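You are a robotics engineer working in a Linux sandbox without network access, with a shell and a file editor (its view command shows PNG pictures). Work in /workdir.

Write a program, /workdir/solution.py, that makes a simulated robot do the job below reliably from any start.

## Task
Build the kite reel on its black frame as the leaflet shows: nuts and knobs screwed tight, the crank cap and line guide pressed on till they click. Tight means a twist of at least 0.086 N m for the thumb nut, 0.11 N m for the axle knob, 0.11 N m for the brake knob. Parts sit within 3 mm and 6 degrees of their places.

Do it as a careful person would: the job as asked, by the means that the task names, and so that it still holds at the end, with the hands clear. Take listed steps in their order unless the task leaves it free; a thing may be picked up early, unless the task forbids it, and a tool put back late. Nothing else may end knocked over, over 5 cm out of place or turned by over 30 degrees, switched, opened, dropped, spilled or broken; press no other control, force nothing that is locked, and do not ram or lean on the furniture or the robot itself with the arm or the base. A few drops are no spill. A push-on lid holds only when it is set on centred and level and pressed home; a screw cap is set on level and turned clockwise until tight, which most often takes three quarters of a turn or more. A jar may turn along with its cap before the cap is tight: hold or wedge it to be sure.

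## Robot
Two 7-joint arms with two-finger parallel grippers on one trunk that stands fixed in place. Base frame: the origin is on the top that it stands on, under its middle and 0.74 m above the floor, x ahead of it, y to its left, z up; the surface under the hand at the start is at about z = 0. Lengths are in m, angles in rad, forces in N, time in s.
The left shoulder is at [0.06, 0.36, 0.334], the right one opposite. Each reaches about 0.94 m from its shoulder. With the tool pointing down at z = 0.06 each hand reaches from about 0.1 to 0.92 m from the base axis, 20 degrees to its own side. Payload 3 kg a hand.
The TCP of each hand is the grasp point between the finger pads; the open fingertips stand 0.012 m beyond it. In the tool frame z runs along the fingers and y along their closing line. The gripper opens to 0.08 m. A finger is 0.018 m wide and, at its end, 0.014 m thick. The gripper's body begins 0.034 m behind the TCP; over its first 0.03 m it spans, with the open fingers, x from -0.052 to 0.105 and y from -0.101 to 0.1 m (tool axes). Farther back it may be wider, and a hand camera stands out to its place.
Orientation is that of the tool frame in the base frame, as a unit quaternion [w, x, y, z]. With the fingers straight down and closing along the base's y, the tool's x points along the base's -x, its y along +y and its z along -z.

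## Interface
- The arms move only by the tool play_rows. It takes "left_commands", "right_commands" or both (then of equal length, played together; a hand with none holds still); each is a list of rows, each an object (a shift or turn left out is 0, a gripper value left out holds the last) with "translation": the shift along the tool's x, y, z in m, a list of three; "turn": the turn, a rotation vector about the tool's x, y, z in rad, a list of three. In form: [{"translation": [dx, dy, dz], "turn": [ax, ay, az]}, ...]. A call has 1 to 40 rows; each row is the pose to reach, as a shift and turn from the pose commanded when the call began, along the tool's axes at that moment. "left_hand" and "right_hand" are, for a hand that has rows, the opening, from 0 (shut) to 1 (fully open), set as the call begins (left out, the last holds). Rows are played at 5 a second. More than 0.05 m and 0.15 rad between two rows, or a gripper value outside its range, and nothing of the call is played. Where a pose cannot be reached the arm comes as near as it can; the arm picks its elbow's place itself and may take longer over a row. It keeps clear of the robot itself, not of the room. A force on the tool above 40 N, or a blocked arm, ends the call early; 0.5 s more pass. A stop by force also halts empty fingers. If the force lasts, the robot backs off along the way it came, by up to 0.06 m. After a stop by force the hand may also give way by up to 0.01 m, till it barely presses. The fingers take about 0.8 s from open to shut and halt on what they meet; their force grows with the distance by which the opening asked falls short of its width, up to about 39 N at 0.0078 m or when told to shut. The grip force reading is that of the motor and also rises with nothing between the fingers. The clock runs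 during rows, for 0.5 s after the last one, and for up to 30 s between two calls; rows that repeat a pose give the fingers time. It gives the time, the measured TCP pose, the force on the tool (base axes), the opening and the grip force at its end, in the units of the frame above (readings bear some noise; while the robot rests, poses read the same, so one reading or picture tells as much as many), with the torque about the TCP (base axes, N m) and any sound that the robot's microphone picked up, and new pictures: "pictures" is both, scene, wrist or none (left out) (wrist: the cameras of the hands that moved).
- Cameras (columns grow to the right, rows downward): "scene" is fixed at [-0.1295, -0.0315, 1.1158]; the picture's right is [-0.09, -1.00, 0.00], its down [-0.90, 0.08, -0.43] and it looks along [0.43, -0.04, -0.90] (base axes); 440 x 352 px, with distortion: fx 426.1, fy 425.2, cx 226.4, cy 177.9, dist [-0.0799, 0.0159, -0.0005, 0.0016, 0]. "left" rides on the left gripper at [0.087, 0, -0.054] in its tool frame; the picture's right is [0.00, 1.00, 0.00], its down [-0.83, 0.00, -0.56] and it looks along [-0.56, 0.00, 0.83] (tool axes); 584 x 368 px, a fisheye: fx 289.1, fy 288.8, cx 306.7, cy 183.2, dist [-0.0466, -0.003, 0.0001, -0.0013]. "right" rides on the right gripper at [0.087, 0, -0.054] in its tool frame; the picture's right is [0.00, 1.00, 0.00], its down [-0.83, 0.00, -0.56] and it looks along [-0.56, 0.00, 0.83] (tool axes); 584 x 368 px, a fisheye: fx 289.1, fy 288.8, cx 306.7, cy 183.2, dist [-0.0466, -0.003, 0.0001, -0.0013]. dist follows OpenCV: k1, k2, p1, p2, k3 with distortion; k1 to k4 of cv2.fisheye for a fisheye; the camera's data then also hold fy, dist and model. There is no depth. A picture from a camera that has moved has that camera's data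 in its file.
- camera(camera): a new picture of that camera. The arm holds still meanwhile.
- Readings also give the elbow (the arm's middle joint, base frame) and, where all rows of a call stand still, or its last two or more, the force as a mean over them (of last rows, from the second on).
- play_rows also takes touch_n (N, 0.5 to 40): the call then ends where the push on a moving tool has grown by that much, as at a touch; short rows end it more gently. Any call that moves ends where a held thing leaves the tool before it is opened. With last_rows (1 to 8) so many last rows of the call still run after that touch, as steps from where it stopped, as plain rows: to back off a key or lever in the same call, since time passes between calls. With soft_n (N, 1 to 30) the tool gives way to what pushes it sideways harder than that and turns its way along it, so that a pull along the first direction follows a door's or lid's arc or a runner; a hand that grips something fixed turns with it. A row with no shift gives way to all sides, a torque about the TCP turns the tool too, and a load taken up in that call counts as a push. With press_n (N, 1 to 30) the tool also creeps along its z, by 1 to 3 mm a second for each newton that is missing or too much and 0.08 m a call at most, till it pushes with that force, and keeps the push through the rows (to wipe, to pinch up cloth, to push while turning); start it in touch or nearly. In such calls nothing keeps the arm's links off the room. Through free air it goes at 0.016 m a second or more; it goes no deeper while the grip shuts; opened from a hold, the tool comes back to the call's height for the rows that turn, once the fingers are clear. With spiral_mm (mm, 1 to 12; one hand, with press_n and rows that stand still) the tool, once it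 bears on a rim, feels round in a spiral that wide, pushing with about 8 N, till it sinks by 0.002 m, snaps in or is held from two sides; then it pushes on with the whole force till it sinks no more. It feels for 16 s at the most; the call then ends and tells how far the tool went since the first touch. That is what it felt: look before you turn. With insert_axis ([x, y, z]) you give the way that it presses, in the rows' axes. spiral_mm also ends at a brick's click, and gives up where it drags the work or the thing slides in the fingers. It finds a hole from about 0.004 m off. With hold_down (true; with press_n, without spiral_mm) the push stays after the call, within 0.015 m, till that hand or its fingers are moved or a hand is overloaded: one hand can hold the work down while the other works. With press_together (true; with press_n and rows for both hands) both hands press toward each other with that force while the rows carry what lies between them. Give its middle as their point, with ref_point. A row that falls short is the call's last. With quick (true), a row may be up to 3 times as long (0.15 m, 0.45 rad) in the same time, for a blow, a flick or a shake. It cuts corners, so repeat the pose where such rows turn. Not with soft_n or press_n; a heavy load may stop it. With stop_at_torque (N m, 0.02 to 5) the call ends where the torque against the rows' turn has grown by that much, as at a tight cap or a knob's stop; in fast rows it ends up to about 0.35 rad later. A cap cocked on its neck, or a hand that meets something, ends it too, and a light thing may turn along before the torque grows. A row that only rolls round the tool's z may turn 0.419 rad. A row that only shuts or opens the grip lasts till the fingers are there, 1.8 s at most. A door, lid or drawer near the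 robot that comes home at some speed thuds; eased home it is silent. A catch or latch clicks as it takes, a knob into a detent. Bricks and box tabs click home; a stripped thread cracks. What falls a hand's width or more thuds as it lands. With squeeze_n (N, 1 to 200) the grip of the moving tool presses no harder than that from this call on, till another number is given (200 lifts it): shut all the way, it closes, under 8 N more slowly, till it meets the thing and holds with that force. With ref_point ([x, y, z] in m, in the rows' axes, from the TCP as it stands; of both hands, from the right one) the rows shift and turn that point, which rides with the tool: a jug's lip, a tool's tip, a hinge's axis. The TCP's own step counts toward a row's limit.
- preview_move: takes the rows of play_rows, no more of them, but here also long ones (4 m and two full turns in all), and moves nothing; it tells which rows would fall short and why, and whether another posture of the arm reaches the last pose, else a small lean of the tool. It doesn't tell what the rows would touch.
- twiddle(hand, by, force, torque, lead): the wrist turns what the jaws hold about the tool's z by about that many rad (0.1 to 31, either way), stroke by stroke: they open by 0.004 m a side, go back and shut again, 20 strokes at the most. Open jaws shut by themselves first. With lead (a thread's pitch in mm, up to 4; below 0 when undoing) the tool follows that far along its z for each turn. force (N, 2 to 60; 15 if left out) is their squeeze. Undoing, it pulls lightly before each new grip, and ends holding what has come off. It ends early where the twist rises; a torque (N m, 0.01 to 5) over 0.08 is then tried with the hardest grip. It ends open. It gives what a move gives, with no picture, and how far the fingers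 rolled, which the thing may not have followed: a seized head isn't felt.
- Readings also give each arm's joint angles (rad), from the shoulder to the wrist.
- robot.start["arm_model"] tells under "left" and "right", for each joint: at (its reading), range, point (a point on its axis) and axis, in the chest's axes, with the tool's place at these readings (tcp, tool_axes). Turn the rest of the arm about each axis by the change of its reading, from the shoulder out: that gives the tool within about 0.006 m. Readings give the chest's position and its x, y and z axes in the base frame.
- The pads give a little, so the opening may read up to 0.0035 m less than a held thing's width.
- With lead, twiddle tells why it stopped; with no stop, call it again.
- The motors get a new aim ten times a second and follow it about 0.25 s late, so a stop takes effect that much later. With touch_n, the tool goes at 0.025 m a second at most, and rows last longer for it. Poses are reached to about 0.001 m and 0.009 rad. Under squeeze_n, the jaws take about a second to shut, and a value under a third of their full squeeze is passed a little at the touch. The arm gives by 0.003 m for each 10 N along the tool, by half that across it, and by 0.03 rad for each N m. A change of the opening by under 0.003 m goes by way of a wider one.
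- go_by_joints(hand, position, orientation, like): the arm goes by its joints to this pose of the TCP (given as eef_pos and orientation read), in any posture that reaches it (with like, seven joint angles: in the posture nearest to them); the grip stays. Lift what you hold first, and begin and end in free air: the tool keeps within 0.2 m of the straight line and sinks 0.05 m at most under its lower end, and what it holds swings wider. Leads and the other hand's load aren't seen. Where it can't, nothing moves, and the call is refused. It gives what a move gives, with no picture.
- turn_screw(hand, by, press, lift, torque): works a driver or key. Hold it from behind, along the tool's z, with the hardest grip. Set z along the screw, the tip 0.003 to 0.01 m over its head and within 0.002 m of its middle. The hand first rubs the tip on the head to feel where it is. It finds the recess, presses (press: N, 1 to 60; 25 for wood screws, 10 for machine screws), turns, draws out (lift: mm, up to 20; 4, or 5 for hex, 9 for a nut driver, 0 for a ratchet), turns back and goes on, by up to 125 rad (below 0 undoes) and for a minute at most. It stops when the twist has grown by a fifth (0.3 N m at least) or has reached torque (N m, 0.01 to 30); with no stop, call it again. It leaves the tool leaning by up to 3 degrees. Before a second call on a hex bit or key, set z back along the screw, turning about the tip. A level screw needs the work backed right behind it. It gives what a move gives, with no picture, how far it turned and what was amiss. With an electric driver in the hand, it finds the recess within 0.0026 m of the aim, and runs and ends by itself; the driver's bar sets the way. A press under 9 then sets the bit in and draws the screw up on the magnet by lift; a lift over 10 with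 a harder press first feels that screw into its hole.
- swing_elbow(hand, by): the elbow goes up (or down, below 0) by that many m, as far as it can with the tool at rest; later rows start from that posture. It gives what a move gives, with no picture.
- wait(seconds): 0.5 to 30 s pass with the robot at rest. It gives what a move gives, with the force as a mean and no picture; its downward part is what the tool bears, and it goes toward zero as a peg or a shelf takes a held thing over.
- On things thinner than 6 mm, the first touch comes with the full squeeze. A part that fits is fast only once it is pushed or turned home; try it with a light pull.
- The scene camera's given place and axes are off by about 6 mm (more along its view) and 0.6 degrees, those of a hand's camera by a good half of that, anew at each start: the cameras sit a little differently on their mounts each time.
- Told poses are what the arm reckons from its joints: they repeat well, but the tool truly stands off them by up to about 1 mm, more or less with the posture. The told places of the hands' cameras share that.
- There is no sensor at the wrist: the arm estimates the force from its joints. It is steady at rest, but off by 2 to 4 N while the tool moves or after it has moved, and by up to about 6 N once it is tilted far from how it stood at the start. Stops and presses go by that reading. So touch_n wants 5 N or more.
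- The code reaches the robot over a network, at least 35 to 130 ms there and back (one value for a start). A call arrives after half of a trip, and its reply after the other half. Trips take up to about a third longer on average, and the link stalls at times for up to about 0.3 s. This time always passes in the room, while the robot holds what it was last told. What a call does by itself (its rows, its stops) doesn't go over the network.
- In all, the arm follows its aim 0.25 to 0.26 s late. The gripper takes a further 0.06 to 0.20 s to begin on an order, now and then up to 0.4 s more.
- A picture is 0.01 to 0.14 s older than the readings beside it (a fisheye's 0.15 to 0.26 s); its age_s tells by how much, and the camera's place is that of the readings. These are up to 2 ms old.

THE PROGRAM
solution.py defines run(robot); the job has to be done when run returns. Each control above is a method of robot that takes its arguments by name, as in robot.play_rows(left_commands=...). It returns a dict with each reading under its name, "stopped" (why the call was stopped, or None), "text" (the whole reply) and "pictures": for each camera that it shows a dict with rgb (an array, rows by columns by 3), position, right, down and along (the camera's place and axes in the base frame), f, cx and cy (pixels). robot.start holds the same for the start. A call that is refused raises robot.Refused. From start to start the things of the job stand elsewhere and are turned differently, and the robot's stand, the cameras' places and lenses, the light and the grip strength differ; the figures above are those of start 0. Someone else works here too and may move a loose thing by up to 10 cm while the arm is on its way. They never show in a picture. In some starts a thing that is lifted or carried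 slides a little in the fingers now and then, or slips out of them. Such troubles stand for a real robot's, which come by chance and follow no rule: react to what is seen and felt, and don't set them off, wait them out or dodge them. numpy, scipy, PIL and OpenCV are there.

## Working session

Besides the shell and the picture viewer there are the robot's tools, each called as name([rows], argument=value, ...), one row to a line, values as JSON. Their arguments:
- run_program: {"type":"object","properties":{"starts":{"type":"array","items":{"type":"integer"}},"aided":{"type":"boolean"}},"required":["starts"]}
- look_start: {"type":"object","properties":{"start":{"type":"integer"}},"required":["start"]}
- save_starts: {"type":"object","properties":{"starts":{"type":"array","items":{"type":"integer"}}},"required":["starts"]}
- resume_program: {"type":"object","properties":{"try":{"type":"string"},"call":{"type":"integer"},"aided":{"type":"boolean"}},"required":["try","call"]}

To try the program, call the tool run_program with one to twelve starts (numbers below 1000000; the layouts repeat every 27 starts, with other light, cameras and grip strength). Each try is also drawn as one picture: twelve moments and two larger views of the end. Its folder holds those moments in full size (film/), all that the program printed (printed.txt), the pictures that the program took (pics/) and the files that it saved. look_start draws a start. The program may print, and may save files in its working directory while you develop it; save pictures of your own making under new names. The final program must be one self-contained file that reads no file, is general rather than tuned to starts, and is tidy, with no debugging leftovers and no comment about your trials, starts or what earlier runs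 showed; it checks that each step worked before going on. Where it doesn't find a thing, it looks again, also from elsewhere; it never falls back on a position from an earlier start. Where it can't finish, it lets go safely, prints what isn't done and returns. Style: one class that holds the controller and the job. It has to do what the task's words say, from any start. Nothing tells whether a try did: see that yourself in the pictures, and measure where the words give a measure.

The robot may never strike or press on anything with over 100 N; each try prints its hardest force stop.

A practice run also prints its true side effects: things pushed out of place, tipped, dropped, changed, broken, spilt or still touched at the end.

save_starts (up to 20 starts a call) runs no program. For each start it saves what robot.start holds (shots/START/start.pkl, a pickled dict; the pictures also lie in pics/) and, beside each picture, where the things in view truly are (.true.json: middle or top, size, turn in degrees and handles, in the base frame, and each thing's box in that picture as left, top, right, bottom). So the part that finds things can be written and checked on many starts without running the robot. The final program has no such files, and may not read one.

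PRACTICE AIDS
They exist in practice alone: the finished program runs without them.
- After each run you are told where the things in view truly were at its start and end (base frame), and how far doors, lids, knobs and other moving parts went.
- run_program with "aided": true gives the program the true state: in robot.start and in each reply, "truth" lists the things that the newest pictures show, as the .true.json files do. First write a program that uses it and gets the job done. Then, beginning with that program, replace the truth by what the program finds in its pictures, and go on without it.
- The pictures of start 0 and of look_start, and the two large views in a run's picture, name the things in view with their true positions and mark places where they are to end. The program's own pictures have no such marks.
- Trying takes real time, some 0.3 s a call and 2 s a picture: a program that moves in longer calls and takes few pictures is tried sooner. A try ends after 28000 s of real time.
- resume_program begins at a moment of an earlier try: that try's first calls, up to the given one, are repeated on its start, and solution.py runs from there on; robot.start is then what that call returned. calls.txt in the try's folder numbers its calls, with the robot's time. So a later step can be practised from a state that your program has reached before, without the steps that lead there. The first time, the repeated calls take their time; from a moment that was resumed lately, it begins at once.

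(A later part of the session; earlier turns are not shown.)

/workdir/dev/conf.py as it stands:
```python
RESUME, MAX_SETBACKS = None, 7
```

```bash
cd /workdir; cat src/z_job.py
```

```text
    # ---------------------------------------------------------------- the job

    def survey(self):
        """Views of the whole table, taken by each hand on its own side, each time from new places."""
        views, shift = [], (0.0, 0.06, -0.06, 0.03, -0.03)[self.surveys % 5]
        self.surveys += 1
        for hand, (x, y, yaw) in product(SIDE, SURVEY):
            position = np.array([x - shift, (y + shift) * SIDE[hand], SURVEY_HEIGHT])
            if self.travel(hand, position, tool_axes(yaw + 10 * shift)):
                views.append(self.look(hand))
        return views

    def frame_views(self, hand):
        """Views of the frame from several heights and from all sides."""
        views, side = [], SIDE[hand]
        for x, z, yaw, lean in ((0.0, 0.19, 0.0, 0.0), (0.02, 0.125, 0.0, 0.0), (0.01, 0.14, 0.0, -0.4),
                                (0.0, 0.125, -side, 0.0), (0.0, 0.125, side, 0.0), (0.0, 0.15, 2 * side, 0.0)):
            axes = tool_axes(yaw * np.pi / 2, lean)
            places = [self.frame[:3] + [x + aside, -side * aside, z] for aside in (0.0, 0.025, 0.05)]
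            if any(self.travel(hand, place, axes, limit=limit) for limit in (2.0, np.inf) for place in places):
                views.append(self.look(hand))
        return views

    def frame_in(self, view):
        """The frame's pose as this one view shows it, and the worth of the fit."""
        solids = np.vstack([SHAPES[kind] for kind in FRAME_KINDS if kind != "bar"])
        cover, fits = [SHAPES["bar"]], []
        for height in (-0.005, 0.0, 0.005):
            poses = pose_grid(self.frame + [0, 0, height, 0, 0, 0], 0.014, 0.001)
            pose = self.best_pose(view, solids, poses, cover)[0]
            for _ in range(2):
                pose, worth = self.fit([view], solids, pose, [0.01, 0.01, 0.004, 0.03, 0.01, 0.01], cover, 4.0)
            fits.append((pose, worth))
        return max(fits, key=lambda found: found[1])

    def calibrate(self, hand, views):
        """Finds the mount of the camera for which all its views show the frame at one and the same pose."""
        for _ in range(3):
            fits = [(view, *self.frame_in(view)) for view in views]
            least = max([0.35] + [0.75 * worth for _, _, worth in fits])
            slopes, values = [np.c_[np.zeros((6, 3)), np.diag(1 / MOUNT_SPREAD)]], [np.zeros(6)]
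            for view, pose, _ in (found for found in fits if found[2] > least):
                swing = np.cross(view.axes.T, pose[:3] - view.place).T
                turn = (rot(2, -pose[3]) @ view.axes)[[2, 0, 1]]
                effect = np.block([[view.axes, swing], [np.zeros((3, 3)), turn]])
                slopes.append(np.c_[np.eye(6)[:, [0, 1, 3]], -effect] / ARM_SPREAD[:, None])
                values.append((pose - effect @ self.mount[hand]) / ARM_SPREAD)
            if len(slopes) < 3:
                raise RuntimeError(f"the {hand} camera does not see enough of the frame")
            solution = np.linalg.lstsq(np.vstack(slopes), np.concatenate(values), rcond=None)[0]
            self.frame[[0, 1, 3]], self.mount[hand] = np.split(solution, [3])

    def get_ready(self):
        """Finds the frame and the parts, and calibrates both cameras."""
        for hand in SIDE:
            self.rise(hand, SURVEY_HEIGHT)
            self.shift(hand, min(0.0, LEAST_ROOM_AHEAD - 0.14 - self.tcp(hand)[0]) * heading(0.0))
        for hand in sorted(SIDE, key=lambda hand: -SIDE[hand] * self.tcp(hand)[1]):
            self.park(hand)
        views = self.survey()
        self.map_table(views)
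        self.frame = self.fixtures[0].pose
        for hand in reversed(SIDE):
            self.calibrate(hand, self.frame_views(hand))
        self.reel_yaw = self.frame[3] + BUILDING_YAW
        for view in views:
            self.update_parts(view)

    def perched(self, view, kind, support, floor):
        """The parts of this kind that the view may show at this height over a flange or the jig."""
        x, y, a, b = SHAPES[support.kind][0, :4]
        ground, clear = self.open_floor(view, floor + 0.003)
        spots = np.abs(((ground - support.pose[:3]) @ pose_axes(support.pose))[..., :2] - [x, y])
        clear &= (spots < [a + 0.015, b]).all(-1) if b else np.linalg.norm(spots, axis=-1) < a - 0.002
        mask = np.isin(view.colours, (GREY, BROWN) if COLOURS[kind] == GREY else COLOURS[kind]) & clear
        if b and COLOURS[kind] == GREY:
            mask &= view.lightness > -0.4
        for box, blob in blobs_in(mask, 7):
            part = self.compare(view, kind, ground[box], blob, clear[box])
            part.pose[2], part.trust, part.view = part.pose[2] - 0.003, 1.0, view
            if part.worth > 0.4:
                yield part

    def search_reel(self, kind):
        """Looks for a dropped part on the reel's uppermost flange."""
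        flange = [part for part in self.fitted() if "flange" in part.kind][-1]
        sides = islice(self.outlooks(flange.pose[:3] + 0.024 * UP), 1, 3)
        for view in chain([self.measure_reel()], sides):
            found = list(self.perched(view, kind, flange, flange.pose[2] + 0.004))
            if found and self.missing(kind):
                self.parts.append(max(found, key=lambda part: part.worth))
            if not self.missing(kind):
                return

    def search_frame(self, kind, along):
        """Looks for a dropped part on one end of the frame, at the height on which two views agree."""
        spot = self.frame[:3] + along * heading(self.frame[3] + np.pi / 2) + 0.06 * UP
        views = list(islice(self.outlooks(spot), 3))
        pairs = [(distance(middle_of(part), middle_of(other)), part) for floor in FRAME_FLOORS
                 for part, other in combinations(
                     [part for view in views for part in self.perched(view, kind, self.fixtures[0], floor)], 2)
                 if part.worth + other.worth > 1.2]
        miss, part = min(pairs, key=lambda pair: pair[0], default=(np.inf, None))
        if miss < 0.005 and self.missing(kind):
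            self.parts.append(part)

    def search(self, kind):
        """Looks for a missing part: on the reel, among those that resemble it, all over the table."""
        for attempt in range(4):
            if kind in self.dropped and kind not in LARGE and self.fitted("studded flange"):
                self.search_reel(kind)
            for along in (-0.12, 0.07):
                if self.missing(kind) and kind in self.dropped and kind not in LARGE + BLACK_KINDS:
                    self.search_frame(kind, along)
            for part in self.loose():
                if (self.missing(kind) and COLOURS[part.kind] == COLOURS[kind] and part.kind != kind
                        and part.kind not in LARGE and (attempt or part.trust < 2)):
                    part.trust = 0.0
                    next(self.outlooks(np.r_[part.pose[:2], floor_of(part)]), None)
            if self.missing(kind) and self.surveys < 16:
                for view in self.survey():
                    self.update_parts(view)
            if not self.missing(kind):
                return
            self.dropped.add(kind)
        raise LookupError(f"a {kind} is nowhere to be found")

    def move_aside(self, part):
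        """Moves a part to a free spot; tells whether any grip on it could be reached."""
        plan = self.plan_grip(part, leans=RIGHTING_LEANS * toppled(part.pose) + LEANS, shifts=SHIFTS)
        if plan:
            self.pick(part, plan)
            self.put_aside(plan.hand)
        return bool(plan)

    def bring_out(self, parts):
        """Moves one of these parts to a free spot, or else a neighbour that may be in the way."""
        neighbours = [other for other in self.loose() if any(
            0 < distance(other.pose, part.pose) < RADIUS[other.kind] + 0.09 for part in parts)]
        if not any(self.move_aside(part) for part in parts + neighbours):
            raise RuntimeError(f"no hand can grip the {parts[0].kind}")

    def tidy_up(self):
        """Finds what was dropped, and stands it upright on the table again."""
        for _ in range(30):
            if not self.dropped:
                return
            kind = min(self.dropped)
            unseen = [part for part in self.loose(kind) if part.trust < np.inf]
            if self.missing(kind):
                self.search(kind)
            elif unseen:
                self.examine(unseen[0])
            elif down := [part for part in self.loose(kind) if fallen(part)]:
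                self.bring_out(down)
            else:
                self.dropped.remove(kind)
        raise RuntimeError(f"the {kind} does not stay upright")

    def choose(self, step):
        """A part for the step and its grip; a part that cannot be gripped where it is gets moved."""
        for _ in range(4):
            if not self.loose(step.kind):
                self.search(step.kind)
            self.tidy_up()
            parts = self.loose(step.kind)
            options = [(plan, part) for part in parts if (plan := self.plan_grip(part, step))]
            if options:
                return min(options, key=lambda option: option[0].cost)
            self.bring_out(parts)
        raise RuntimeError(f"the {step.kind} stays out of reach")

    def set_on(self, step):
        """Fetches the step's part and sets it on its post; the cap and the guide are pressed home."""
        plan, part = self.choose(step)
        hand, axes = plan.hand, plan.placing
        post = self.find_post(hand, step, axes, plan.offset)
        self.pick(part, plan)
        held, self.clicked = self.held[hand], False
        yaws = self.placing_yaws(step, held.offset, held.axes)
        axes = tool_axes(min(yaws, key=lambda yaw: abs(wrap(yaw - tool_yaw(axes)))))
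        part, pose = held.part, self.seat(step)
        part.step, part.hand, part.tool_yaw, part.turned = step, hand, tool_yaw(axes) - pose[3], 0.0
        if step.kind in SCREWS:
            pose[2] = step.let_go
        try:
            self.slide_on(hand, step, post, axes)
            if step.kind in PRESSED:
                self.press_home(hand, step, post)
            self.reach(hand, self.tcp(hand) + 0.0003 * UP, axes)
        except RuntimeError:
            away = distance(self.tcp(hand) + axes @ held.offset, post)
            if self.held[hand] or away > max(0.01, RADIUS[step.kind] / 2):
                raise
            part.pose, part.state = pose, "fitted"
            self.parts.append(part)
        else:
            self.let_go(hand, pose, "fitted")
        part.fast = step.kind in PRESSED and self.clicked
        self.shift(hand, 0.02 * UP, step=0.01)
        return part

    def fit_part(self, step):
        """One try at a step of the leaflet; a part that is on its post already is only made fast."""
        self.tidy_up()
        if POSTS[step.post][1]:
            self.measure_reel()
        part = next((part for part in self.fitted() if part.step is step), None) or self.set_on(step)
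        pose = self.inspect(part)
        if step.kind == "bearing":
            self.seat_bearing(part.hand, step, pose)
        elif step.kind in SCREWS:
            part.pose[2] = (part.pose[2] + step.seat) / 2
            self.screw_tight(part, pose)
            part.pose[2] = step.seat
            if self.inspect(part)[2] > step.seat + 0.003:
                raise RuntimeError(f"the {step.kind} is not screwed down")
        elif not part.fast and (step.kind in PRESSED or pose[2] > step.seat + 0.003):
            part.pose, part.state, part.trust = pose, "loose", np.inf
            self.dropped.add(step.kind)
            raise RuntimeError(f"the {step.kind} is not down on its seat")
        part.fast = True

    def recover(self):
        """After a setback: lifts the hands clear, sets down what they hold, and looks round."""
        for hand in SIDE:
            if self.held[hand]:
                self.dropped.add(self.held[hand].part.kind)
                self.shift(hand, 0.04 * UP, step=0.005)
                self.put_aside(hand)
            elif hand not in self.resting:
                if self.reading[hand + "_finger_force"] > 2:
                    self.set_opening(hand, self.width(hand) + 0.008)
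                self.rise(hand, TRAVEL_HEIGHT)
                if self.dropped:
                    self.update_parts(self.look(hand))

    def persist(self, action, *arguments):
        """Tries an action again and again while it meets setbacks."""
        self.setbacks = []
        for attempt in range(15):
            self.goal = None
            try:
                if attempt:
                    self.recover()
                return action(*arguments)
            except (RuntimeError, ValueError, self.robot.Refused) as setback:
                reason = str(setback)
                self.setbacks += [self.goal] if self.goal else []
                print(f"Trying again: {reason}.")
        raise LookupError(reason)

    def make_room(self):
        """Moves the parts away that the growing reel would put out of a hand's reach."""
        for _ in range(6):
            self.tidy_up()
            for part in self.loose():
                last = max(k for k, step in enumerate(STEPS) if step.kind == part.kind)
                points = self.obstacles(self.fixtures + self.whole_reel()[:last])
                if (distance(part.pose, self.frame) < RADIUS[part.kind] + 0.19 and last > 1
                        and not self.plan_grip(part, points=points) and self.move_aside(part)):
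                    break
            else:
                return

    def clear_away(self):
        """Takes both hands, empty, to their rest."""
        self.recover()
        for hand in SIDE:
            self.park(hand)

    def build(self):
        """Does the whole job, or as much of it as can be done."""
        to_do = list(STEPS)
        try:
            self.persist(self.get_ready)
            self.persist(self.make_room)
            for step in STEPS:
                self.persist(self.fit_part, step)
                to_do.pop(0)
                if step.kind in PRESSED:
                    self.persist(self.turn_reel_home)
            print("The reel is built.")
        except LookupError as reason:
            left = ", ".join(step.kind for step in to_do) or "turning the crank to its place"
            print(f"Giving up: {reason}. Not done: {left}.")
        try:
            self.persist(self.clear_away)
        except LookupError as reason:
            print(f"The hands are not at their rest: {reason}.")


def run(robot):
    ReelBuilder(robot).build()
```

```bash
cd /workdir; cat tools/t9.py; cat tools/ed.py; grep -n "hand_solids\|BASE_RADII\|BASE_HEIGHT" src/*.py; cat tools/geo.py; cat dev/full.py
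```

```text
from off import *
import glob,re,os
for d in sorted(glob.glob('/workdir/runs/03[134]_*')):
    run=os.path.basename(d); L=open(d+'/log.txt').read().splitlines(); ev=[]
    kind=None; post=None
    for i,l in enumerate(L):
        if l.startswith('== step'): kind=' '.join(l.split()[3:-3])
        if l.startswith('  post'): post=l
        if l.startswith('  lower to') and kind=='thumb nut' and "spiral" not in L[i-2]:
            n=int(re.search(r'#(\d+)',L[i-1])[1]); nxt=[x for x in L[i:i+8] if x.startswith(('  fitted','!!'))][0]
            ev.append((n,l.split()[-1],re.search(r'\[(.*?)\]',post)[1],nxt,'spiral' in L[i+1]))
    if not ev: continue
    R={n:(a,r) for n,name,a,r in replies(run) if r!='refused' and name=='play_rows' and any(0<=e[0]-n<=1 for e in ev)}
    for n,foot,post,nxt,sp in ev:
        h='left' if 'left_commands' in R[n][0] else 'right'
        p0,p1=(np.array(R[k][1][h+'_eef_pos'])*1000 for k in (n-1,n))
        A=Rotation.from_quat(np.roll(R[n][1][h+'_orientation'],-1)).as_matrix()
        m=re.search(r'\[(.*?)\]',nxt) if nxt.startswith('  f') else None
        e=None if not m else np.array(m[1].split(),float)
        print(run[4:],h[0],'yaw%4d'%np.degrees(tool_yaw(A)),'foot',foot,'S' if sp else ' ','post',np.array(post.split(),float)[:3],'drift',(p1-p0)[:2],'nut-tcp(tool)',None if e is None else (np.r_[(e-p0)[:2],0]@A)[:2], None if e is None else e[2])
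import re
def sub(f,a,b):
    f='/workdir/'+(f if '/' in f else 'src/'+f)+'.py'; t=open(f).read(); assert t.count(a)==1,(f,a,t.count(a)); open(f,'w').write(t.replace(a,b))
def rdef(f,name,new):
    f='/workdir/'+(f if '/' in f else 'src/'+f)+'.py'; t=open(f).read()
    m=re.search(r'    (@staticmethod\n    )?def '+name+r'\(.*?(?=\n    def |\n    @static|\n    # ---|\Z)',t,re.S); assert m,name
    open(f,'w').write(t[:m.start()]+new.strip('\n')+'\n'+t[m.end():] if new.strip() else t[:m.start()]+t[m.end()+1:])
src/c_robot.py:28:BASE_RADII, BASE_HEIGHT = np.array([0.1] * 5 + [0.093] * 2), 0.172
src/d_geom.py:87:def hand_solids(opening):
src/d_geom.py:100:    x, _, a, _, _, front = hand_solids(0.0).T
src/m_motion.py:76:        x, y, a, b, _, front = hand_solids(opening).T
src/m_motion.py:96:            np.maximum(bases - BASE_RADII, balls[..., GRIPPER:, 2] - BASE_HEIGHT).min(-1),
src/v_vision.py:63:        gripper = hand_solids(view.opening)[:-1] + [0, 0, 0.001, 0.001, 0, 0.001]
# geometric dry run of the planning on the true layouts
from plantest import *
TR[10]=[t for t in TR[10] if t['name']!='reel frame']+[dict(name='reel frame',centre=[0.285,-0.157,0.048],yaw=-90)]
class Geo(ReelBuilder):
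    def pick(self,part,plan):
        self.notes.append(desc(part,plan)+('T' if plan.tipping else '')+('S' if plan.opening==FULL_OPENING else ''))
        part.state='held'
        self.reading=dict(self.reading,**{plan.hand+'_eef_pos':np.r_[(part.pose[:3]+plan.reach)[:2],.17],plan.hand+'_orientation':np.roll(Rotation.from_matrix(plan.axes).as_quat(),1)})
        self.held[plan.hand]=SimpleNamespace(part=part,offset=plan.offset,axes=plan.part_axes,width=plan.width,yaw=tool_yaw(plan.axes),lean=plan.lean,tipping=plan.tipping)
    def put_aside(self,hand):
        held=self.held[hand]; lean,height,sink=self.setting(held)
        for position,axes,pose in self.set_down_ways(hand,lean,height):
            held.part.pose,held.part.state,self.held[hand]=pose,'loose',None; self.notes.append(f'->({pose[0]:.2f},{pose[1]:.2f})'); return
        raise RuntimeError('no room')
    def search(self,kind): raise LookupError('missing '+kind)
    def examine(self,part): part.trust=np.inf
def make(s):
    b=prep(s); b.__class__=Geo; b.notes=[]; b.wall=b.A[0]+.445
    for p in b.parts: p.trust=np.inf
    return b
def dry(b,event=None):
    b.make_room()
    for i,st in enumerate(STEPS):
        if st.kind=="brake knob": b.turned_reel(np.pi)
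        if event: event(b,i)
        if b.loose(st.kind):
            b.dropped={k for k in b.dropped if not b.missing(k)}
            plan,p=b.choose(st); b.forget(p)
            if plan.cost>4: b.notes.append('dear '+desc(p,plan))
        else:
            b.notes.append('(no '+st.kind+')')
            if not any(b.placing(h,st,np.array([0,0.05*(st.kind=='spool'),GRIPS[st.kind][1]+.012]),tool_axes(np.pi/2).T) for h in SIDE): b.notes.append('NO PLACING')
        b.parts.append(thing(st.kind,b.seat(st),'fitted',step=st))
if __name__=='__main__':
  for s in map(int,sys.argv[1:]):
    b=make(s); t0=time.time()
    try: dry(b)
    except (RuntimeError,LookupError) as e: b.notes.append(f'FAIL {e}')
    print(s,b.A[:2],' '.join(b.notes),f'[{time.time()-t0:.0f}s]',flush=True)
import time, traceback
NAMES = {'reel spacer': 'spacer', 'line spool': 'spool', 'ball bearing': 'bearing'}
exec(open('/workdir/dev/conf.py').read())
class Dev(ReelBuilder):
    def look(self, hand):
        self.call('wait', seconds=0.5)
        r = self.robot.camera(camera=hand); self.truth = r.get('truth', []) or []
        v = self.make_view(hand, r['pictures'][hand]); v.n = self.robot.n
        return v
    def true(self, kind, pose):
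        T = [t for t in self.truth if NAMES.get(t['name'], t['name']) == kind]
        return min(T, key=lambda t: np.linalg.norm(np.array(t['centre']) - pose[:3]), default=None)
    def at(self): return f"#{self.robot.n} t{self.reading['time']:.0f} r{time.time() - self.t0:.0f}"
    def calibrate(self, hand, views):
        super().calibrate(hand, views); t = self.true('reel frame', self.frame)
        log('calibrated', hand, self.mount[hand] * 1000, self.frame * 1000, t and (t['centre'], t['yaw']), self.at())
    def get_ready(self):
        super().get_ready()
        log('ready', [f.kind for f in self.fixtures[5:]], [(p.kind, *(p.pose[:2] * 1000).round().astype(int).tolist(), round(p.trust, 1)) for p in self.parts], self.at())
    def pick(self, part, plan):
        log(' pick', part.kind, part.pose[:4] * 1000, plan.hand, 'yaw', round(np.degrees(tool_yaw(plan.axes))), 'lean', plan.lean, 'open', round(plan.opening, 3), self.at())
        super().pick(part, plan); h = self.held[plan.hand]; t = self.true(part.kind, h.part.pose)
        log('  held', h.part.pose[:4] * 1000, t and (t['centre'], t['yaw']), 'offset', h.offset * 1000, 'seen', getattr(h, 'seen', 0) * 1000.0, 'w', h.width, self.at())
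    def fit(self, views, solids, pose, spread, *a, **k):
        p, w = super().fit(views, solids, pose, spread, *a, **k)
        who = sys._getframe(1).f_code.co_name
        if who == '<genexpr>': who = sys._getframe(2).f_code.co_name
        if who not in ('frame_in', 'resting_in', '<listcomp>'): log('    fit', who, [getattr(v, 'n', 0) for v in views], (p - pose)[:4] * 1000, round(w, 2))
        return p, w
    def seen_in_hand(self, view):
        o = super().seen_in_hand(view); t = self.true(view.held.part.kind, view.tcp)
        log('    in hand', o * 1000, t and ((np.array(t['centre']) - view.tcp) @ view.tool * 1000, t['tilt']))
        return o
    def measure_post(self, views, step):
        p = super().measure_post(views, step); log('  post', step.post, (p - self.seat(step) * [1, 1, 0, 1, 0, 0])[:4] * 1000, self.at()); return p
    def measure_reel(self):
        view = super().measure_reel(); hand = view.hand; t = self.true('studded flange', self.frame); u = self.true('crank flange', self.frame)
        log('  reel', hand, self.frame[:2] * 1000, round(np.degrees(self.reel_yaw), 1), [(t['centre'], t['yaw'] - 90) for t in (t, u) if t and t['centre'][2] > .04], self.at()); return view
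    def resting_in(self, views, kinds, spot):
        k, p, w = super().resting_in(views, kinds, spot); t = self.true(k, p)
        log('  RESTS', [v.n for v in views], k, p[:3] * 1000, np.degrees(p[3:]).round(), round(w, 2), t and (t['centre'], t['yaw'], t['tilt']), self.at()); return k, p, w

    def lower(self, hand, height, force=6):
        super().lower(hand, height, force); log('  lower to', round(height * 1000, 1), 'foot', round(self.foot(hand) * 1000, 1))
    def put_aside(self, hand):
        log(' put aside', self.at()); super().put_aside(hand)
    def search(self, kind):
        log(' search', kind, self.at()); super().search(kind)
    def set_opening(self, hand, opening):
        before = self.reading[hand + '_ft_torque'][2], self.width(hand)
        super().set_opening(hand, opening)
        if sys._getframe(1).f_code.co_name == 'screw_tight': self.twists.append(round(before[0] - self.reading[hand + '_ft_torque'][2], 2))
    def screw_tight(self, *a):
        self.twists = []
        try: super().screw_tight(*a)
        finally: log('  twists', self.twists, self.at())
    def inspect(self, part):
        r = super().inspect(part); t = self.true(part.kind, part.pose)
        log('  fitted', part.kind, r[:3] * 1000, t and (t['centre'], t['foot_top_z'], t['yaw'], t['tilt']), self.at())
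        return r

    def fit_part(self, step):
        i = next(k for k, s in enumerate(STEPS) if s is step)
        if i != self.step_no: self.step_no = i; self.n_setbacks = 0; self.save(i)
        log('== step', i, step.kind, self.at())
        return super().fit_part(step)
    def recover(self):
        self.n_setbacks += 1
        if self.n_setbacks > MAX_SETBACKS: self.n_setbacks = -9; raise LookupError('dev limit')
        super().recover()
    def save(self, i):
        d = {a: v for a, v in self.__dict__.items() if a not in ('robot', 'reading', 'rng', 'get_ready', 'make_room', 'fit_part')}
        d['parts'] = [SimpleNamespace(**{**vars(p), 'view': SimpleNamespace(time=p.view.time)}) if hasattr(p, 'view') else p for p in d['parts']]
        d['parts'] = [SimpleNamespace(**{**vars(p), 'step': next(k for k, s in enumerate(STEPS) if s is p.step)}) if hasattr(p, 'step') else p for p in d['parts']]
        pickle.dump((i, self.robot.n, d), open(f'state{i}.pkl', 'wb')); log('saved', i, self.robot.n)
NOTES = []
def print(*a): NOTES.append(a[0][:70]); log('!!', *a, traceback.format_exc().splitlines()[-3].strip()[:60] if sys.exc_info()[0] else '')
def run(robot):
    first = 0
    if RESUME:
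        first, n, d = pickle.load(open(RESUME, 'rb'))
        robot.start['arm_model'] = pickle.load(open('/workdir/shots/0/start.pkl', 'rb'))['arm_model']
        b = Dev(Proxy(robot, n)); b.__dict__.update(d)
        for p in b.parts:
            if hasattr(p, 'step'): p.step = STEPS[p.step]
    else: b = Dev(Proxy(robot))
    b.t0 = time.time(); b.n_setbacks = 0; b.truth = []; b.step_no = -1
    try:
        if RESUME:
            b.get_ready = lambda: None
            if first > 0: b.make_room = lambda: None
            fit = b.fit_part; b.fit_part = lambda step: None if any(step is s for s in STEPS[:first]) else fit(step)
        b.build()
        sys.stdout.write(f'ended at step {b.step_no} {b.at()} {NOTES[-3:]}\n')
    except Exception as e:
        log(traceback.format_exc()); sys.stdout.write(f'FAILED step {b.step_no} {e!r} {b.at()}\n')
```

```bash
cd /workdir; cat src/v_vision.py; ls runs | tail -30
```

```text
    # ---------------------------------------------------------------- cameras

    def make_view(self, hand, picture):
        """Bundles a hand camera's picture with its lens, its told place and the tool's pose."""
        axes = np.array([picture["right"], picture["down"], picture["along"]], float).T
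        axes = Rotation.from_matrix(axes).as_matrix()
        view = SimpleNamespace(
            hand=hand, axes=axes, place=np.array(picture["position"], float),
            focus=np.array([picture["f"], picture["fy"]]),
            middle=np.array([picture["cx"], picture["cy"]]), dist=np.array(picture["dist"]),
            image=cv2.GaussianBlur(picture["rgb"].astype(np.float32), (0, 0), 0.6),
            tcp=self.tcp(hand), tool=axes @ CAMERA_AXES.T, opening=self.width(hand),
            held=self.held[hand], time=self.reading["time"])
        tones = tones_of(view.image)
        if hand not in self.wood:
            spots = TABLE_MIDDLE[self.in_sight(view, TABLE_MIDDLE)]
            self.wood[hand] = np.median(tones[self.pixels_at(view, spots)], axis=0)
        view.colours, view.lightness = name_colours(tones, self.wood[hand])
        return view

    def look(self, hand):
        self.call("wait", seconds=0.5)
        return self.make_view(hand, self.robot.camera(camera=hand)["pictures"][hand])

    def eye(self, view):
        """The camera's true place and axes: the told ones, corrected by the calibration."""
        mount = self.mount[view.hand]
        return (view.place + view.axes @ mount[:3],
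                view.axes @ Rotation.from_rotvec(mount[3:]).as_matrix())

    def project(self, view, points):
        place, axes = self.eye(view)
        local = (points - place) @ axes
        across = np.hypot(local[..., 0], local[..., 1]) + 1e-12
        angle = np.arctan2(across, local[..., 2])
        bent = angle * np.polyval(np.r_[view.dist[::-1], 1.0], np.minimum(angle, 1.4) ** 2)
        return local[..., :2] * (bent / across)[..., None] * view.focus + view.middle

    def pixels_at(self, view, points):
        """The rows and columns of the pixels that show these points."""
        pixels = self.project(view, points).round().astype(int)[:, ::-1]
        return tuple(np.clip(pixels, 0, np.array(view.image.shape[:2]) - 1).T)

    def on_plane(self, view, pixels, height):
        """Where the rays of these pixels meet the level plane at that height."""
        flat = (np.asarray(pixels, float) - view.middle) / view.focus
        bent = np.linalg.norm(flat, axis=-1) + 1e-12
        angle = bent
        for _ in range(8):
            angle = bent / np.polyval(np.r_[view.dist[::-1], 1.0], angle ** 2)
        place, axes = self.eye(view)
        rays = np.concatenate([flat * (np.sin(angle) / bent)[..., None],
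                               np.cos(angle)[..., None]], -1) @ axes.T
        return place + rays * ((height - place[2]) / np.minimum(rays[..., 2], -1e-3))[..., None]

    def in_sight(self, view, points, past_load=True):
        """Which points lie in the picture, hidden neither by the hand nor by what it holds."""
        pixels = self.project(view, points)
        rows, columns = view.image.shape[:2]
        seen = ((pixels > 3) & (pixels < [columns - 4, rows - 4])).all(-1)
        seen &= np.linalg.norm((pixels - view.middle) / view.focus, axis=-1) < LENS_CIRCLE
        place = self.eye(view)[0]
        gripper = hand_solids(view.opening)[:-1] + [0, 0, 0.001, 0.001, 0, 0.001]
        seen &= ~hidden((points - view.tcp) @ view.tool, (place - view.tcp) @ view.tool, gripper)
        if view.held and past_load:
            origin, axes = view.tcp + view.tool @ view.held.offset, view.tool @ view.held.axes
            seen &= ~hidden((points - origin) @ axes, (place - origin) @ axes,
                            grown(SHAPES[view.held.part.kind], 0.002))
        return seen

    # ---------------------------------------------------------------- fitting shapes to edges

    def outline(self, view, solids, pose, cover=(), past_load=True):
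        """The points and tangents of the solids' edges that this view can see."""
        axes = pose_axes(pose)
        place = (self.eye(view)[0] - pose[:3]) @ axes
        points, tangents = edges_of(solids, place)
        seen = ~hidden(points, place, np.vstack([solids, *cover]))
        seen &= self.in_sight(view, pose[:3] + points @ axes.T, past_load)
        return points[seen], tangents[seen]

    def profiles(self, view, points, tangents, poses, steps):
        """Edge strength across each outline point, at these steps in pixels, for each pose."""
        axes = np.swapaxes(pose_axes(poses), -1, -2)
        world = poses[..., None, :3] + points @ axes
        pixels = self.project(view, world)
        along = self.project(view, world + 1e-4 * tangents @ axes) - pixels
        normals = along[..., ::-1] * [1, -1] / (np.linalg.norm(along, axis=-1)[..., None] + 1e-12)
        spots = (pixels[..., None, :] + normals[..., None, :] * steps[:, None]).astype(np.float32)
        spots = spots.reshape((len(poses), -1, 2) if poses.ndim > 1 else (-1, len(steps), 2))
        colours = cv2.remap(view.image, spots, None, cv2.INTER_CUBIC, None, cv2.BORDER_REPLICATE)
        colours = colours.reshape(pixels.shape[:-1] + (len(steps), 3))
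        change = (colours[..., 2:, :] - colours[..., :-2, :]) / (steps[2] - steps[0])
        grey = change.mean(-1)
        strength = np.sqrt(grey ** 2 + 2 * ((change - grey[..., None]) ** 2).sum(-1))
        return pixels, normals, strength / (colours.mean((-1, -2))[..., None] + 40)

    def best_pose(self, view, solids, poses, cover=(), past_load=True):
        """Of several poses, the one whose outline lies best on the picture's edges."""
        middle = poses[len(poses) // 2]
        points, tangents = self.outline(view, solids, middle, cover, past_load)
        if len(points) < 8:
            return middle, 0.0
        thin = slice(None, None, 1 + len(points) // 250)
        strength = self.profiles(view, points[thin], tangents[thin], poses,
                                 np.array([-1.0, 0.0, 1.0]))[2][..., 0]
        scores = (strength / (strength + 0.06)).mean(-1)
        return poses[scores.argmax()], scores.max()

    def match(self, view, solids, pose, reach, cover=(), past_load=True):
        """Pairs each outline point with the strongest edge within reach pixels of it."""
        points, tangents = self.outline(view, solids, pose, cover, past_load)
        if len(points) < 4:
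            return None
        steps = np.arange(-reach - 1, reach + 1.01, 0.5)
        pixels, normals, strength = self.profiles(view, points, tangents, pose, steps)
        before, here, after = strength[:, :-2], strength[:, 1:-1], strength[:, 2:]
        steps = steps[2:-2]
        peaks = here * (here >= before) * (here > after)
        rows = np.arange(len(points))
        best = rows, (peaks * np.exp(-0.5 * (steps / reach) ** 2)).argmax(1)
        curve = np.minimum(before[best] - 2 * here[best] + after[best], -1e-9)
        shift = steps[best[1]] + 0.25 * np.clip((before[best] - after[best]) / curve, -1, 1)
        return SimpleNamespace(view=view, points=points, normals=normals,
                               pixels=pixels + normals * shift[:, None],
                               weights=peaks[best] ** 2 / (peaks[best] ** 2 + 0.04 ** 2))

    def solve(self, matches, pose, prior, spread, scale):
        """Robust least squares for a pose; also gives the share of the outline that lies on an edge."""
        pose, spread, free = pose.copy(), np.asarray(spread, float), np.flatnonzero(spread)
        strengths = np.concatenate([m.weights for m in matches])

        def misses(guess):
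            axes = pose_axes(guess)
            return np.concatenate([((self.project(m.view, guess[:3] + m.points @ axes.T) - m.pixels)
                                    * m.normals).sum(1) for m in matches])

        miss = misses(pose)
        slopes = np.array([(misses(pose + 1e-5 * np.eye(6)[k]) - miss) / 1e-5 for k in free]).T
        for softness in (3.0, 1.5, 1.0, 1.0):
            weights = strengths / (1 + (miss / (scale * softness)) ** 2) ** 2
            stiffness = slopes.T @ (slopes * weights[:, None]) + np.diag(spread[free] ** -2.0)
            pull = slopes.T @ (weights * miss) + (pose - prior)[free] / spread[free] ** 2
            pose[free] -= np.linalg.solve(stiffness, pull)
            miss = misses(pose)
        return pose, float(np.mean(strengths * (np.abs(miss) < 0.9)))

    def fit(self, views, solids, pose, spread, cover=(), reach=3.0, past_load=True):
        """Refines the pose of the solids on the edges in these views; also gives the fit's worth."""
        prior, worth = pose.copy(), 0.0
        for reach, scale in ((reach, reach / 2), (2.0, 0.9), (1.5, 0.6)):
            matches = [m for view in views
                       if (m := self.match(view, solids, pose, reach, cover, past_load))]
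            if not matches:
                return prior, 0.0
            pose, worth = self.solve(matches, pose, prior, spread, scale)
        return pose, worth

030_start1
030_start14
030_start15
030_start24
031_start108
031_start118
031_start126
031_start128
032_start59
032_start63
032_start64
032_start67
033_start101
033_start126
033_start56
033_start68
033_start73
033_start76
033_start80
033_start91
034_start100
034_start103
034_start106
034_start86
034_start87
034_start90
034_start94
034_start99
036_start99
037_start99
```

```bash
cd /workdir/tools; export OMP_NUM_THREADS=1; timeout 500 python3 t9.py 2>&1 | cut -c1-170; ls ../runs/036_start99 ../runs/037_start99; cat ../dev/probe.py | head -60
```

```text
start108 l yaw -20 foot 68.6   post [-0.37 -0.14 -0.33] drift [ 0.2 -0.8] nut-tcp(tool) [-1.35 -1.1 ] 68.8
start108 l yaw -83 foot 68.1   post [ 0.21  0.26 -0.12] drift [ 0.4 -0.2] nut-tcp(tool) [1.07 0.14] 69.28
start108 r yaw  33 foot 68.3   post [-0.19 -0.21  0.11] drift [1.3 0.4] nut-tcp(tool) [-0.33 -0.78] 68.76
start118 l yaw -19 foot 68.7   post [-0.4  -0.38  0.2 ] drift [-0.2 -0.1] nut-tcp(tool) [ 0.62 -0.17] 70.23
start118 r yaw  98 foot 72.3 S post [ 0.14 -1.33  0.03] drift [ 0.8 -0.5] nut-tcp(tool) [-1.91 -0.59] 68.8
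start118 r yaw  32 foot 71.0 S post [-0.   -0.29 -0.14] drift [ 0.4 -0.5] nut-tcp(tool) [ 1.29 -1.31] 68.36
start101 l yaw -20 foot 68.4   post [-0.36 -0.62 -0.39] drift [-0.6 -0.1] nut-tcp(tool) [-0.07 -0.49] 69.33
start101 l yaw -86 foot 68.5   post [ 0.22 -0.06 -0.29] drift [ 0.3 -0.3] nut-tcp(tool) [-0.68  0.54] 69.34
start101 r yaw  27 foot 68.7   post [ 0.18  0.53 -0.3 ] drift [0.4 0.4] nut-tcp(tool) [0.08 0.1 ] 69.32
start56 l yaw -20 foot 68.4   post [-0.21  1.09  0.08] drift [-0.7 -0.2] nut-tcp(tool) [0.99 0.04] 69.03
start56 l yaw -84 foot 67.7   post [-0.82  0.43 -0.08] drift [0.1 0.2] nut-tcp(tool) [ 1.2  -0.25] 69.49
start56 r yaw  29 foot 68.2   post [ 0.11  0.05 -0.6 ] drift [1.  0.5] nut-tcp(tool) [ 1.04 -0.1 ] 68.9
start68 r yaw 160 foot 71.6 S post [-0.07  0.05 -0.38] drift [-1.1  0.1] nut-tcp(tool) None None
start68 r yaw 155 foot 69.0   post [-0.37 -0.06 -0.21] drift [-0.4  1. ] nut-tcp(tool) [0.18 0.12] 68.72
start68 r yaw  93 foot 68.4   post [-0.42 -0.4  -0.19] drift [0.3 0.1] nut-tcp(tool) [-0.56  0.14] 68.82
start68 r yaw  27 foot 68.7   post [-0.76 -0.15 -0.44] drift [-0.3 -0.9] nut-tcp(tool) [ 0.21 -1.43] 68.85
start76 r yaw 160 foot 67.8   post [ 0.7   0.74 -0.23] drift [-0.4  0.9] nut-tcp(tool) [-1.3 -1. ] 68.52
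start76 l yaw -85 foot 71.8 S post [ 0.46 -0.15 -0.48] drift [0.1 0. ] nut-tcp(tool) [0.93 0.35] 69.05
start80 r yaw 159 foot 67.6   post [ 0.63  0.51 -0.41] drift [0.2 0.5] nut-tcp(tool) [ 0.01 -0.56] 68.84
start80 r yaw  93 foot 68.4   post [-0.62 -0.65 -0.4 ] drift [0.6 0.2] nut-tcp(tool) [-1.6   0.97] 68.69
start80 l yaw  24 foot 68.9   post [-0.16 -0.01 -0.1 ] drift [ 0.4 -0.6] nut-tcp(tool) [0.05 0.24] 68.37
start91 l yaw -18 foot 68.2   post [-0.51  1.33  0.08] drift [-0.2 -0.2] nut-tcp(tool) [-0.3  -0.64] 69.15
start91 l yaw -81 foot 68.1   post [-0.32  0.77  0.01] drift [ 0.2 -1.1] nut-tcp(tool) [-0.97 -0.31] 69.78
start91 r yaw  31 foot 68.2   post [-0.51 -1.59 -0.39] drift [0.9 0.6] nut-tcp(tool) [ 0.28 -0.66] 69.03
start100 l yaw -20 foot 67.7   post [-1.56 -0.7   0.04] drift [0.1 0. ] nut-tcp(tool) [-0.72 -0.08] 69.38
start100 r yaw  93 foot 68.8   post [ 1.35 -0.04 -0.29] drift [0.2 0. ] nut-tcp(tool) None None
start100 l yaw -79 foot 68.3   post [-1.11  0.34  0.15] drift [ 0.6 -1. ] nut-tcp(tool) [0.2  0.73] 68.76
start100 r yaw  36 foot 68.5   post [ 0.95 -0.09  0.12] drift [0.5 0.4] nut-tcp(tool) [0.18 0.11] 69.14
start103 r yaw 160 foot 71.3   post [ 0.79 -1.43  0.5 ] drift [-0.5  1.1] nut-tcp(tool) None None
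start103 r yaw 160 foot 71.3 S post [ 2.69 -0.4  -0.21] drift [-0.5  0.9] nut-tcp(tool) None None
start103 l yaw -19 foot 68.4   post [-0.32  0.55 -0.48] drift [ 0.2 -0.2] nut-tcp(tool) [-0.34 -0.54] 69.18
start103 r yaw 100 foot 68.2   post [ 0.2  -1.21 -0.  ] drift [0.  0.3] nut-tcp(tool) [-0.54 -0.86] 69.23
start103 r yaw  37 foot 68.5   post [-0.21 -1.04  0.23] drift [-0.1  0.5] nut-tcp(tool) [ 0.11 -0.28] 69.1
start106 l yaw -19 foot 68.8   post [ 0.13 -0.34 -0.09] drift [-0.6 -0.1] nut-tcp(tool) [ 1.22 -0.48] 69.0
start106 l yaw -84 foot 68.5   post [ 0.07 -0.12 -0.33] drift [ 0.  -0.5] nut-tcp(tool) [0.16 0.05] 68.95
start106 l yaw-150 foot 68.5   post [ 0.84  0.23 -0.07] drift [-0.2 -1.1] nut-tcp(tool) [-0.98  2.23] 68.87
start86 r yaw 158 foot 68.3   post [ 0.68 -0.1  -0.41] drift [0.1 0.3] nut-tcp(tool) [-0.62  0.46] 68.84
start86 r yaw  97 foot 69.2   post [-0.48 -0.7  -0.39] drift [0.6 0.2] nut-tcp(tool) [0.39 0.65] 69.2
start86 l yaw  28 foot 68.6   post [0.38 0.61 0.01] drift [-0.2  0.4] nut-tcp(tool) [0.51 1.17] 69.15
start94 l yaw -20 foot 69.2   post [ 0.03 -0.   -0.13] drift [-0.1  0.2] nut-tcp(tool) [0.14 0.27] 68.78
start94 l yaw -83 foot 68.5   post [ 0.03  0.18 -0.29] drift [ 0.8 -0.6] nut-tcp(tool) [1.13 0.09] 69.37
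start94 r yaw  30 foot 68.4   post [-0.97 -0.76 -0.49] drift [1.  0.7] nut-tcp(tool) [ 0.35 -0.35] 68.98
../runs/036_start99:
calls.txt
film
film.png
pics
printed.txt
solution.py

../runs/037_start99:
calls.txt
film
film.png
pics
printed.txt
scan.pkl
solution.py
np.set_printoptions(precision=3, suppress=True, linewidth=170)
import time,re,pickle
def run(robot):
    b = ReelBuilder(robot); b.fixtures=[]; b.wall=0.9
    for hand in SIDE: b.rise(hand, 0.33)
    b.park('left'); h='right'; D=[]
    B=np.array([.06,.36,0])
    def scan(tag,phi,yaw,lean,z,target=None):
        start, frame = b.aim[h]; A=tool_axes(yaw,lean)
        row=lambda p:{"translation": ((p-start)@frame).tolist(), "turn": Rotation.from_matrix(frame.T@A).as_rotvec().tolist()}
        end=(B+.06*heading(phi) if target is None else target)+z*UP; far=end+(.2 if target is None else .12)*heading(phi)
        t=robot.preview_move(right_commands=[row(far),row(end)])['text']
        m=re.search(r'\(row (\d+): (.*?); short by ([\d.]+) m and ([\d.]+) rad',t)
        D.append((tag,phi,yaw,lean,z,end,m and (int(m[1]),m[2],float(m[3]),float(m[4])),t))
    for yaw0,lean0 in ((1.2,0.),(-1.5,-.8)):
        b.travel(h, np.array([.26,.14,.2]), tool_axes(yaw0,lean0))
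        if yaw0>0:
            for phi in np.radians([-110,-100,-90,-80,-70,-60,-50,-40,-30,-15]):
                for z in (.02,):
                    scan('end',phi,phi+np.pi/2,0,z); scan('flat',phi,phi+np.pi,0,z); scan('lean',phi,phi+np.pi,.42,z)
            for z in (.04,.06,.08,.09,.1,.11,.12,.14,.18):
                for phi in np.radians([-90,-60]): scan('z',phi,phi+np.pi,.42,z)
            for x in (.065,.03):
              for lean in (.2,.35,.42,.5):
                for d in range(-30,31,10): scan('part',-np.pi/2,np.radians(90+d),lean,.02,np.array([x,.3,0]))
        else:
            for phi in np.radians([-110,-100,-90,-80,-70,-60,-50,-40]): scan('cam',phi,phi,-.9,.02)
            for x in (.065,.03):
              for lean in (-.7,-.8,-.9,-1.0):
                for d in range(-50,51,10): scan('part',-np.pi/2,np.radians(-90+d),lean,.02,np.array([x,.3,0]))
    pickle.dump(D,open('scan.pkl','wb'))
```

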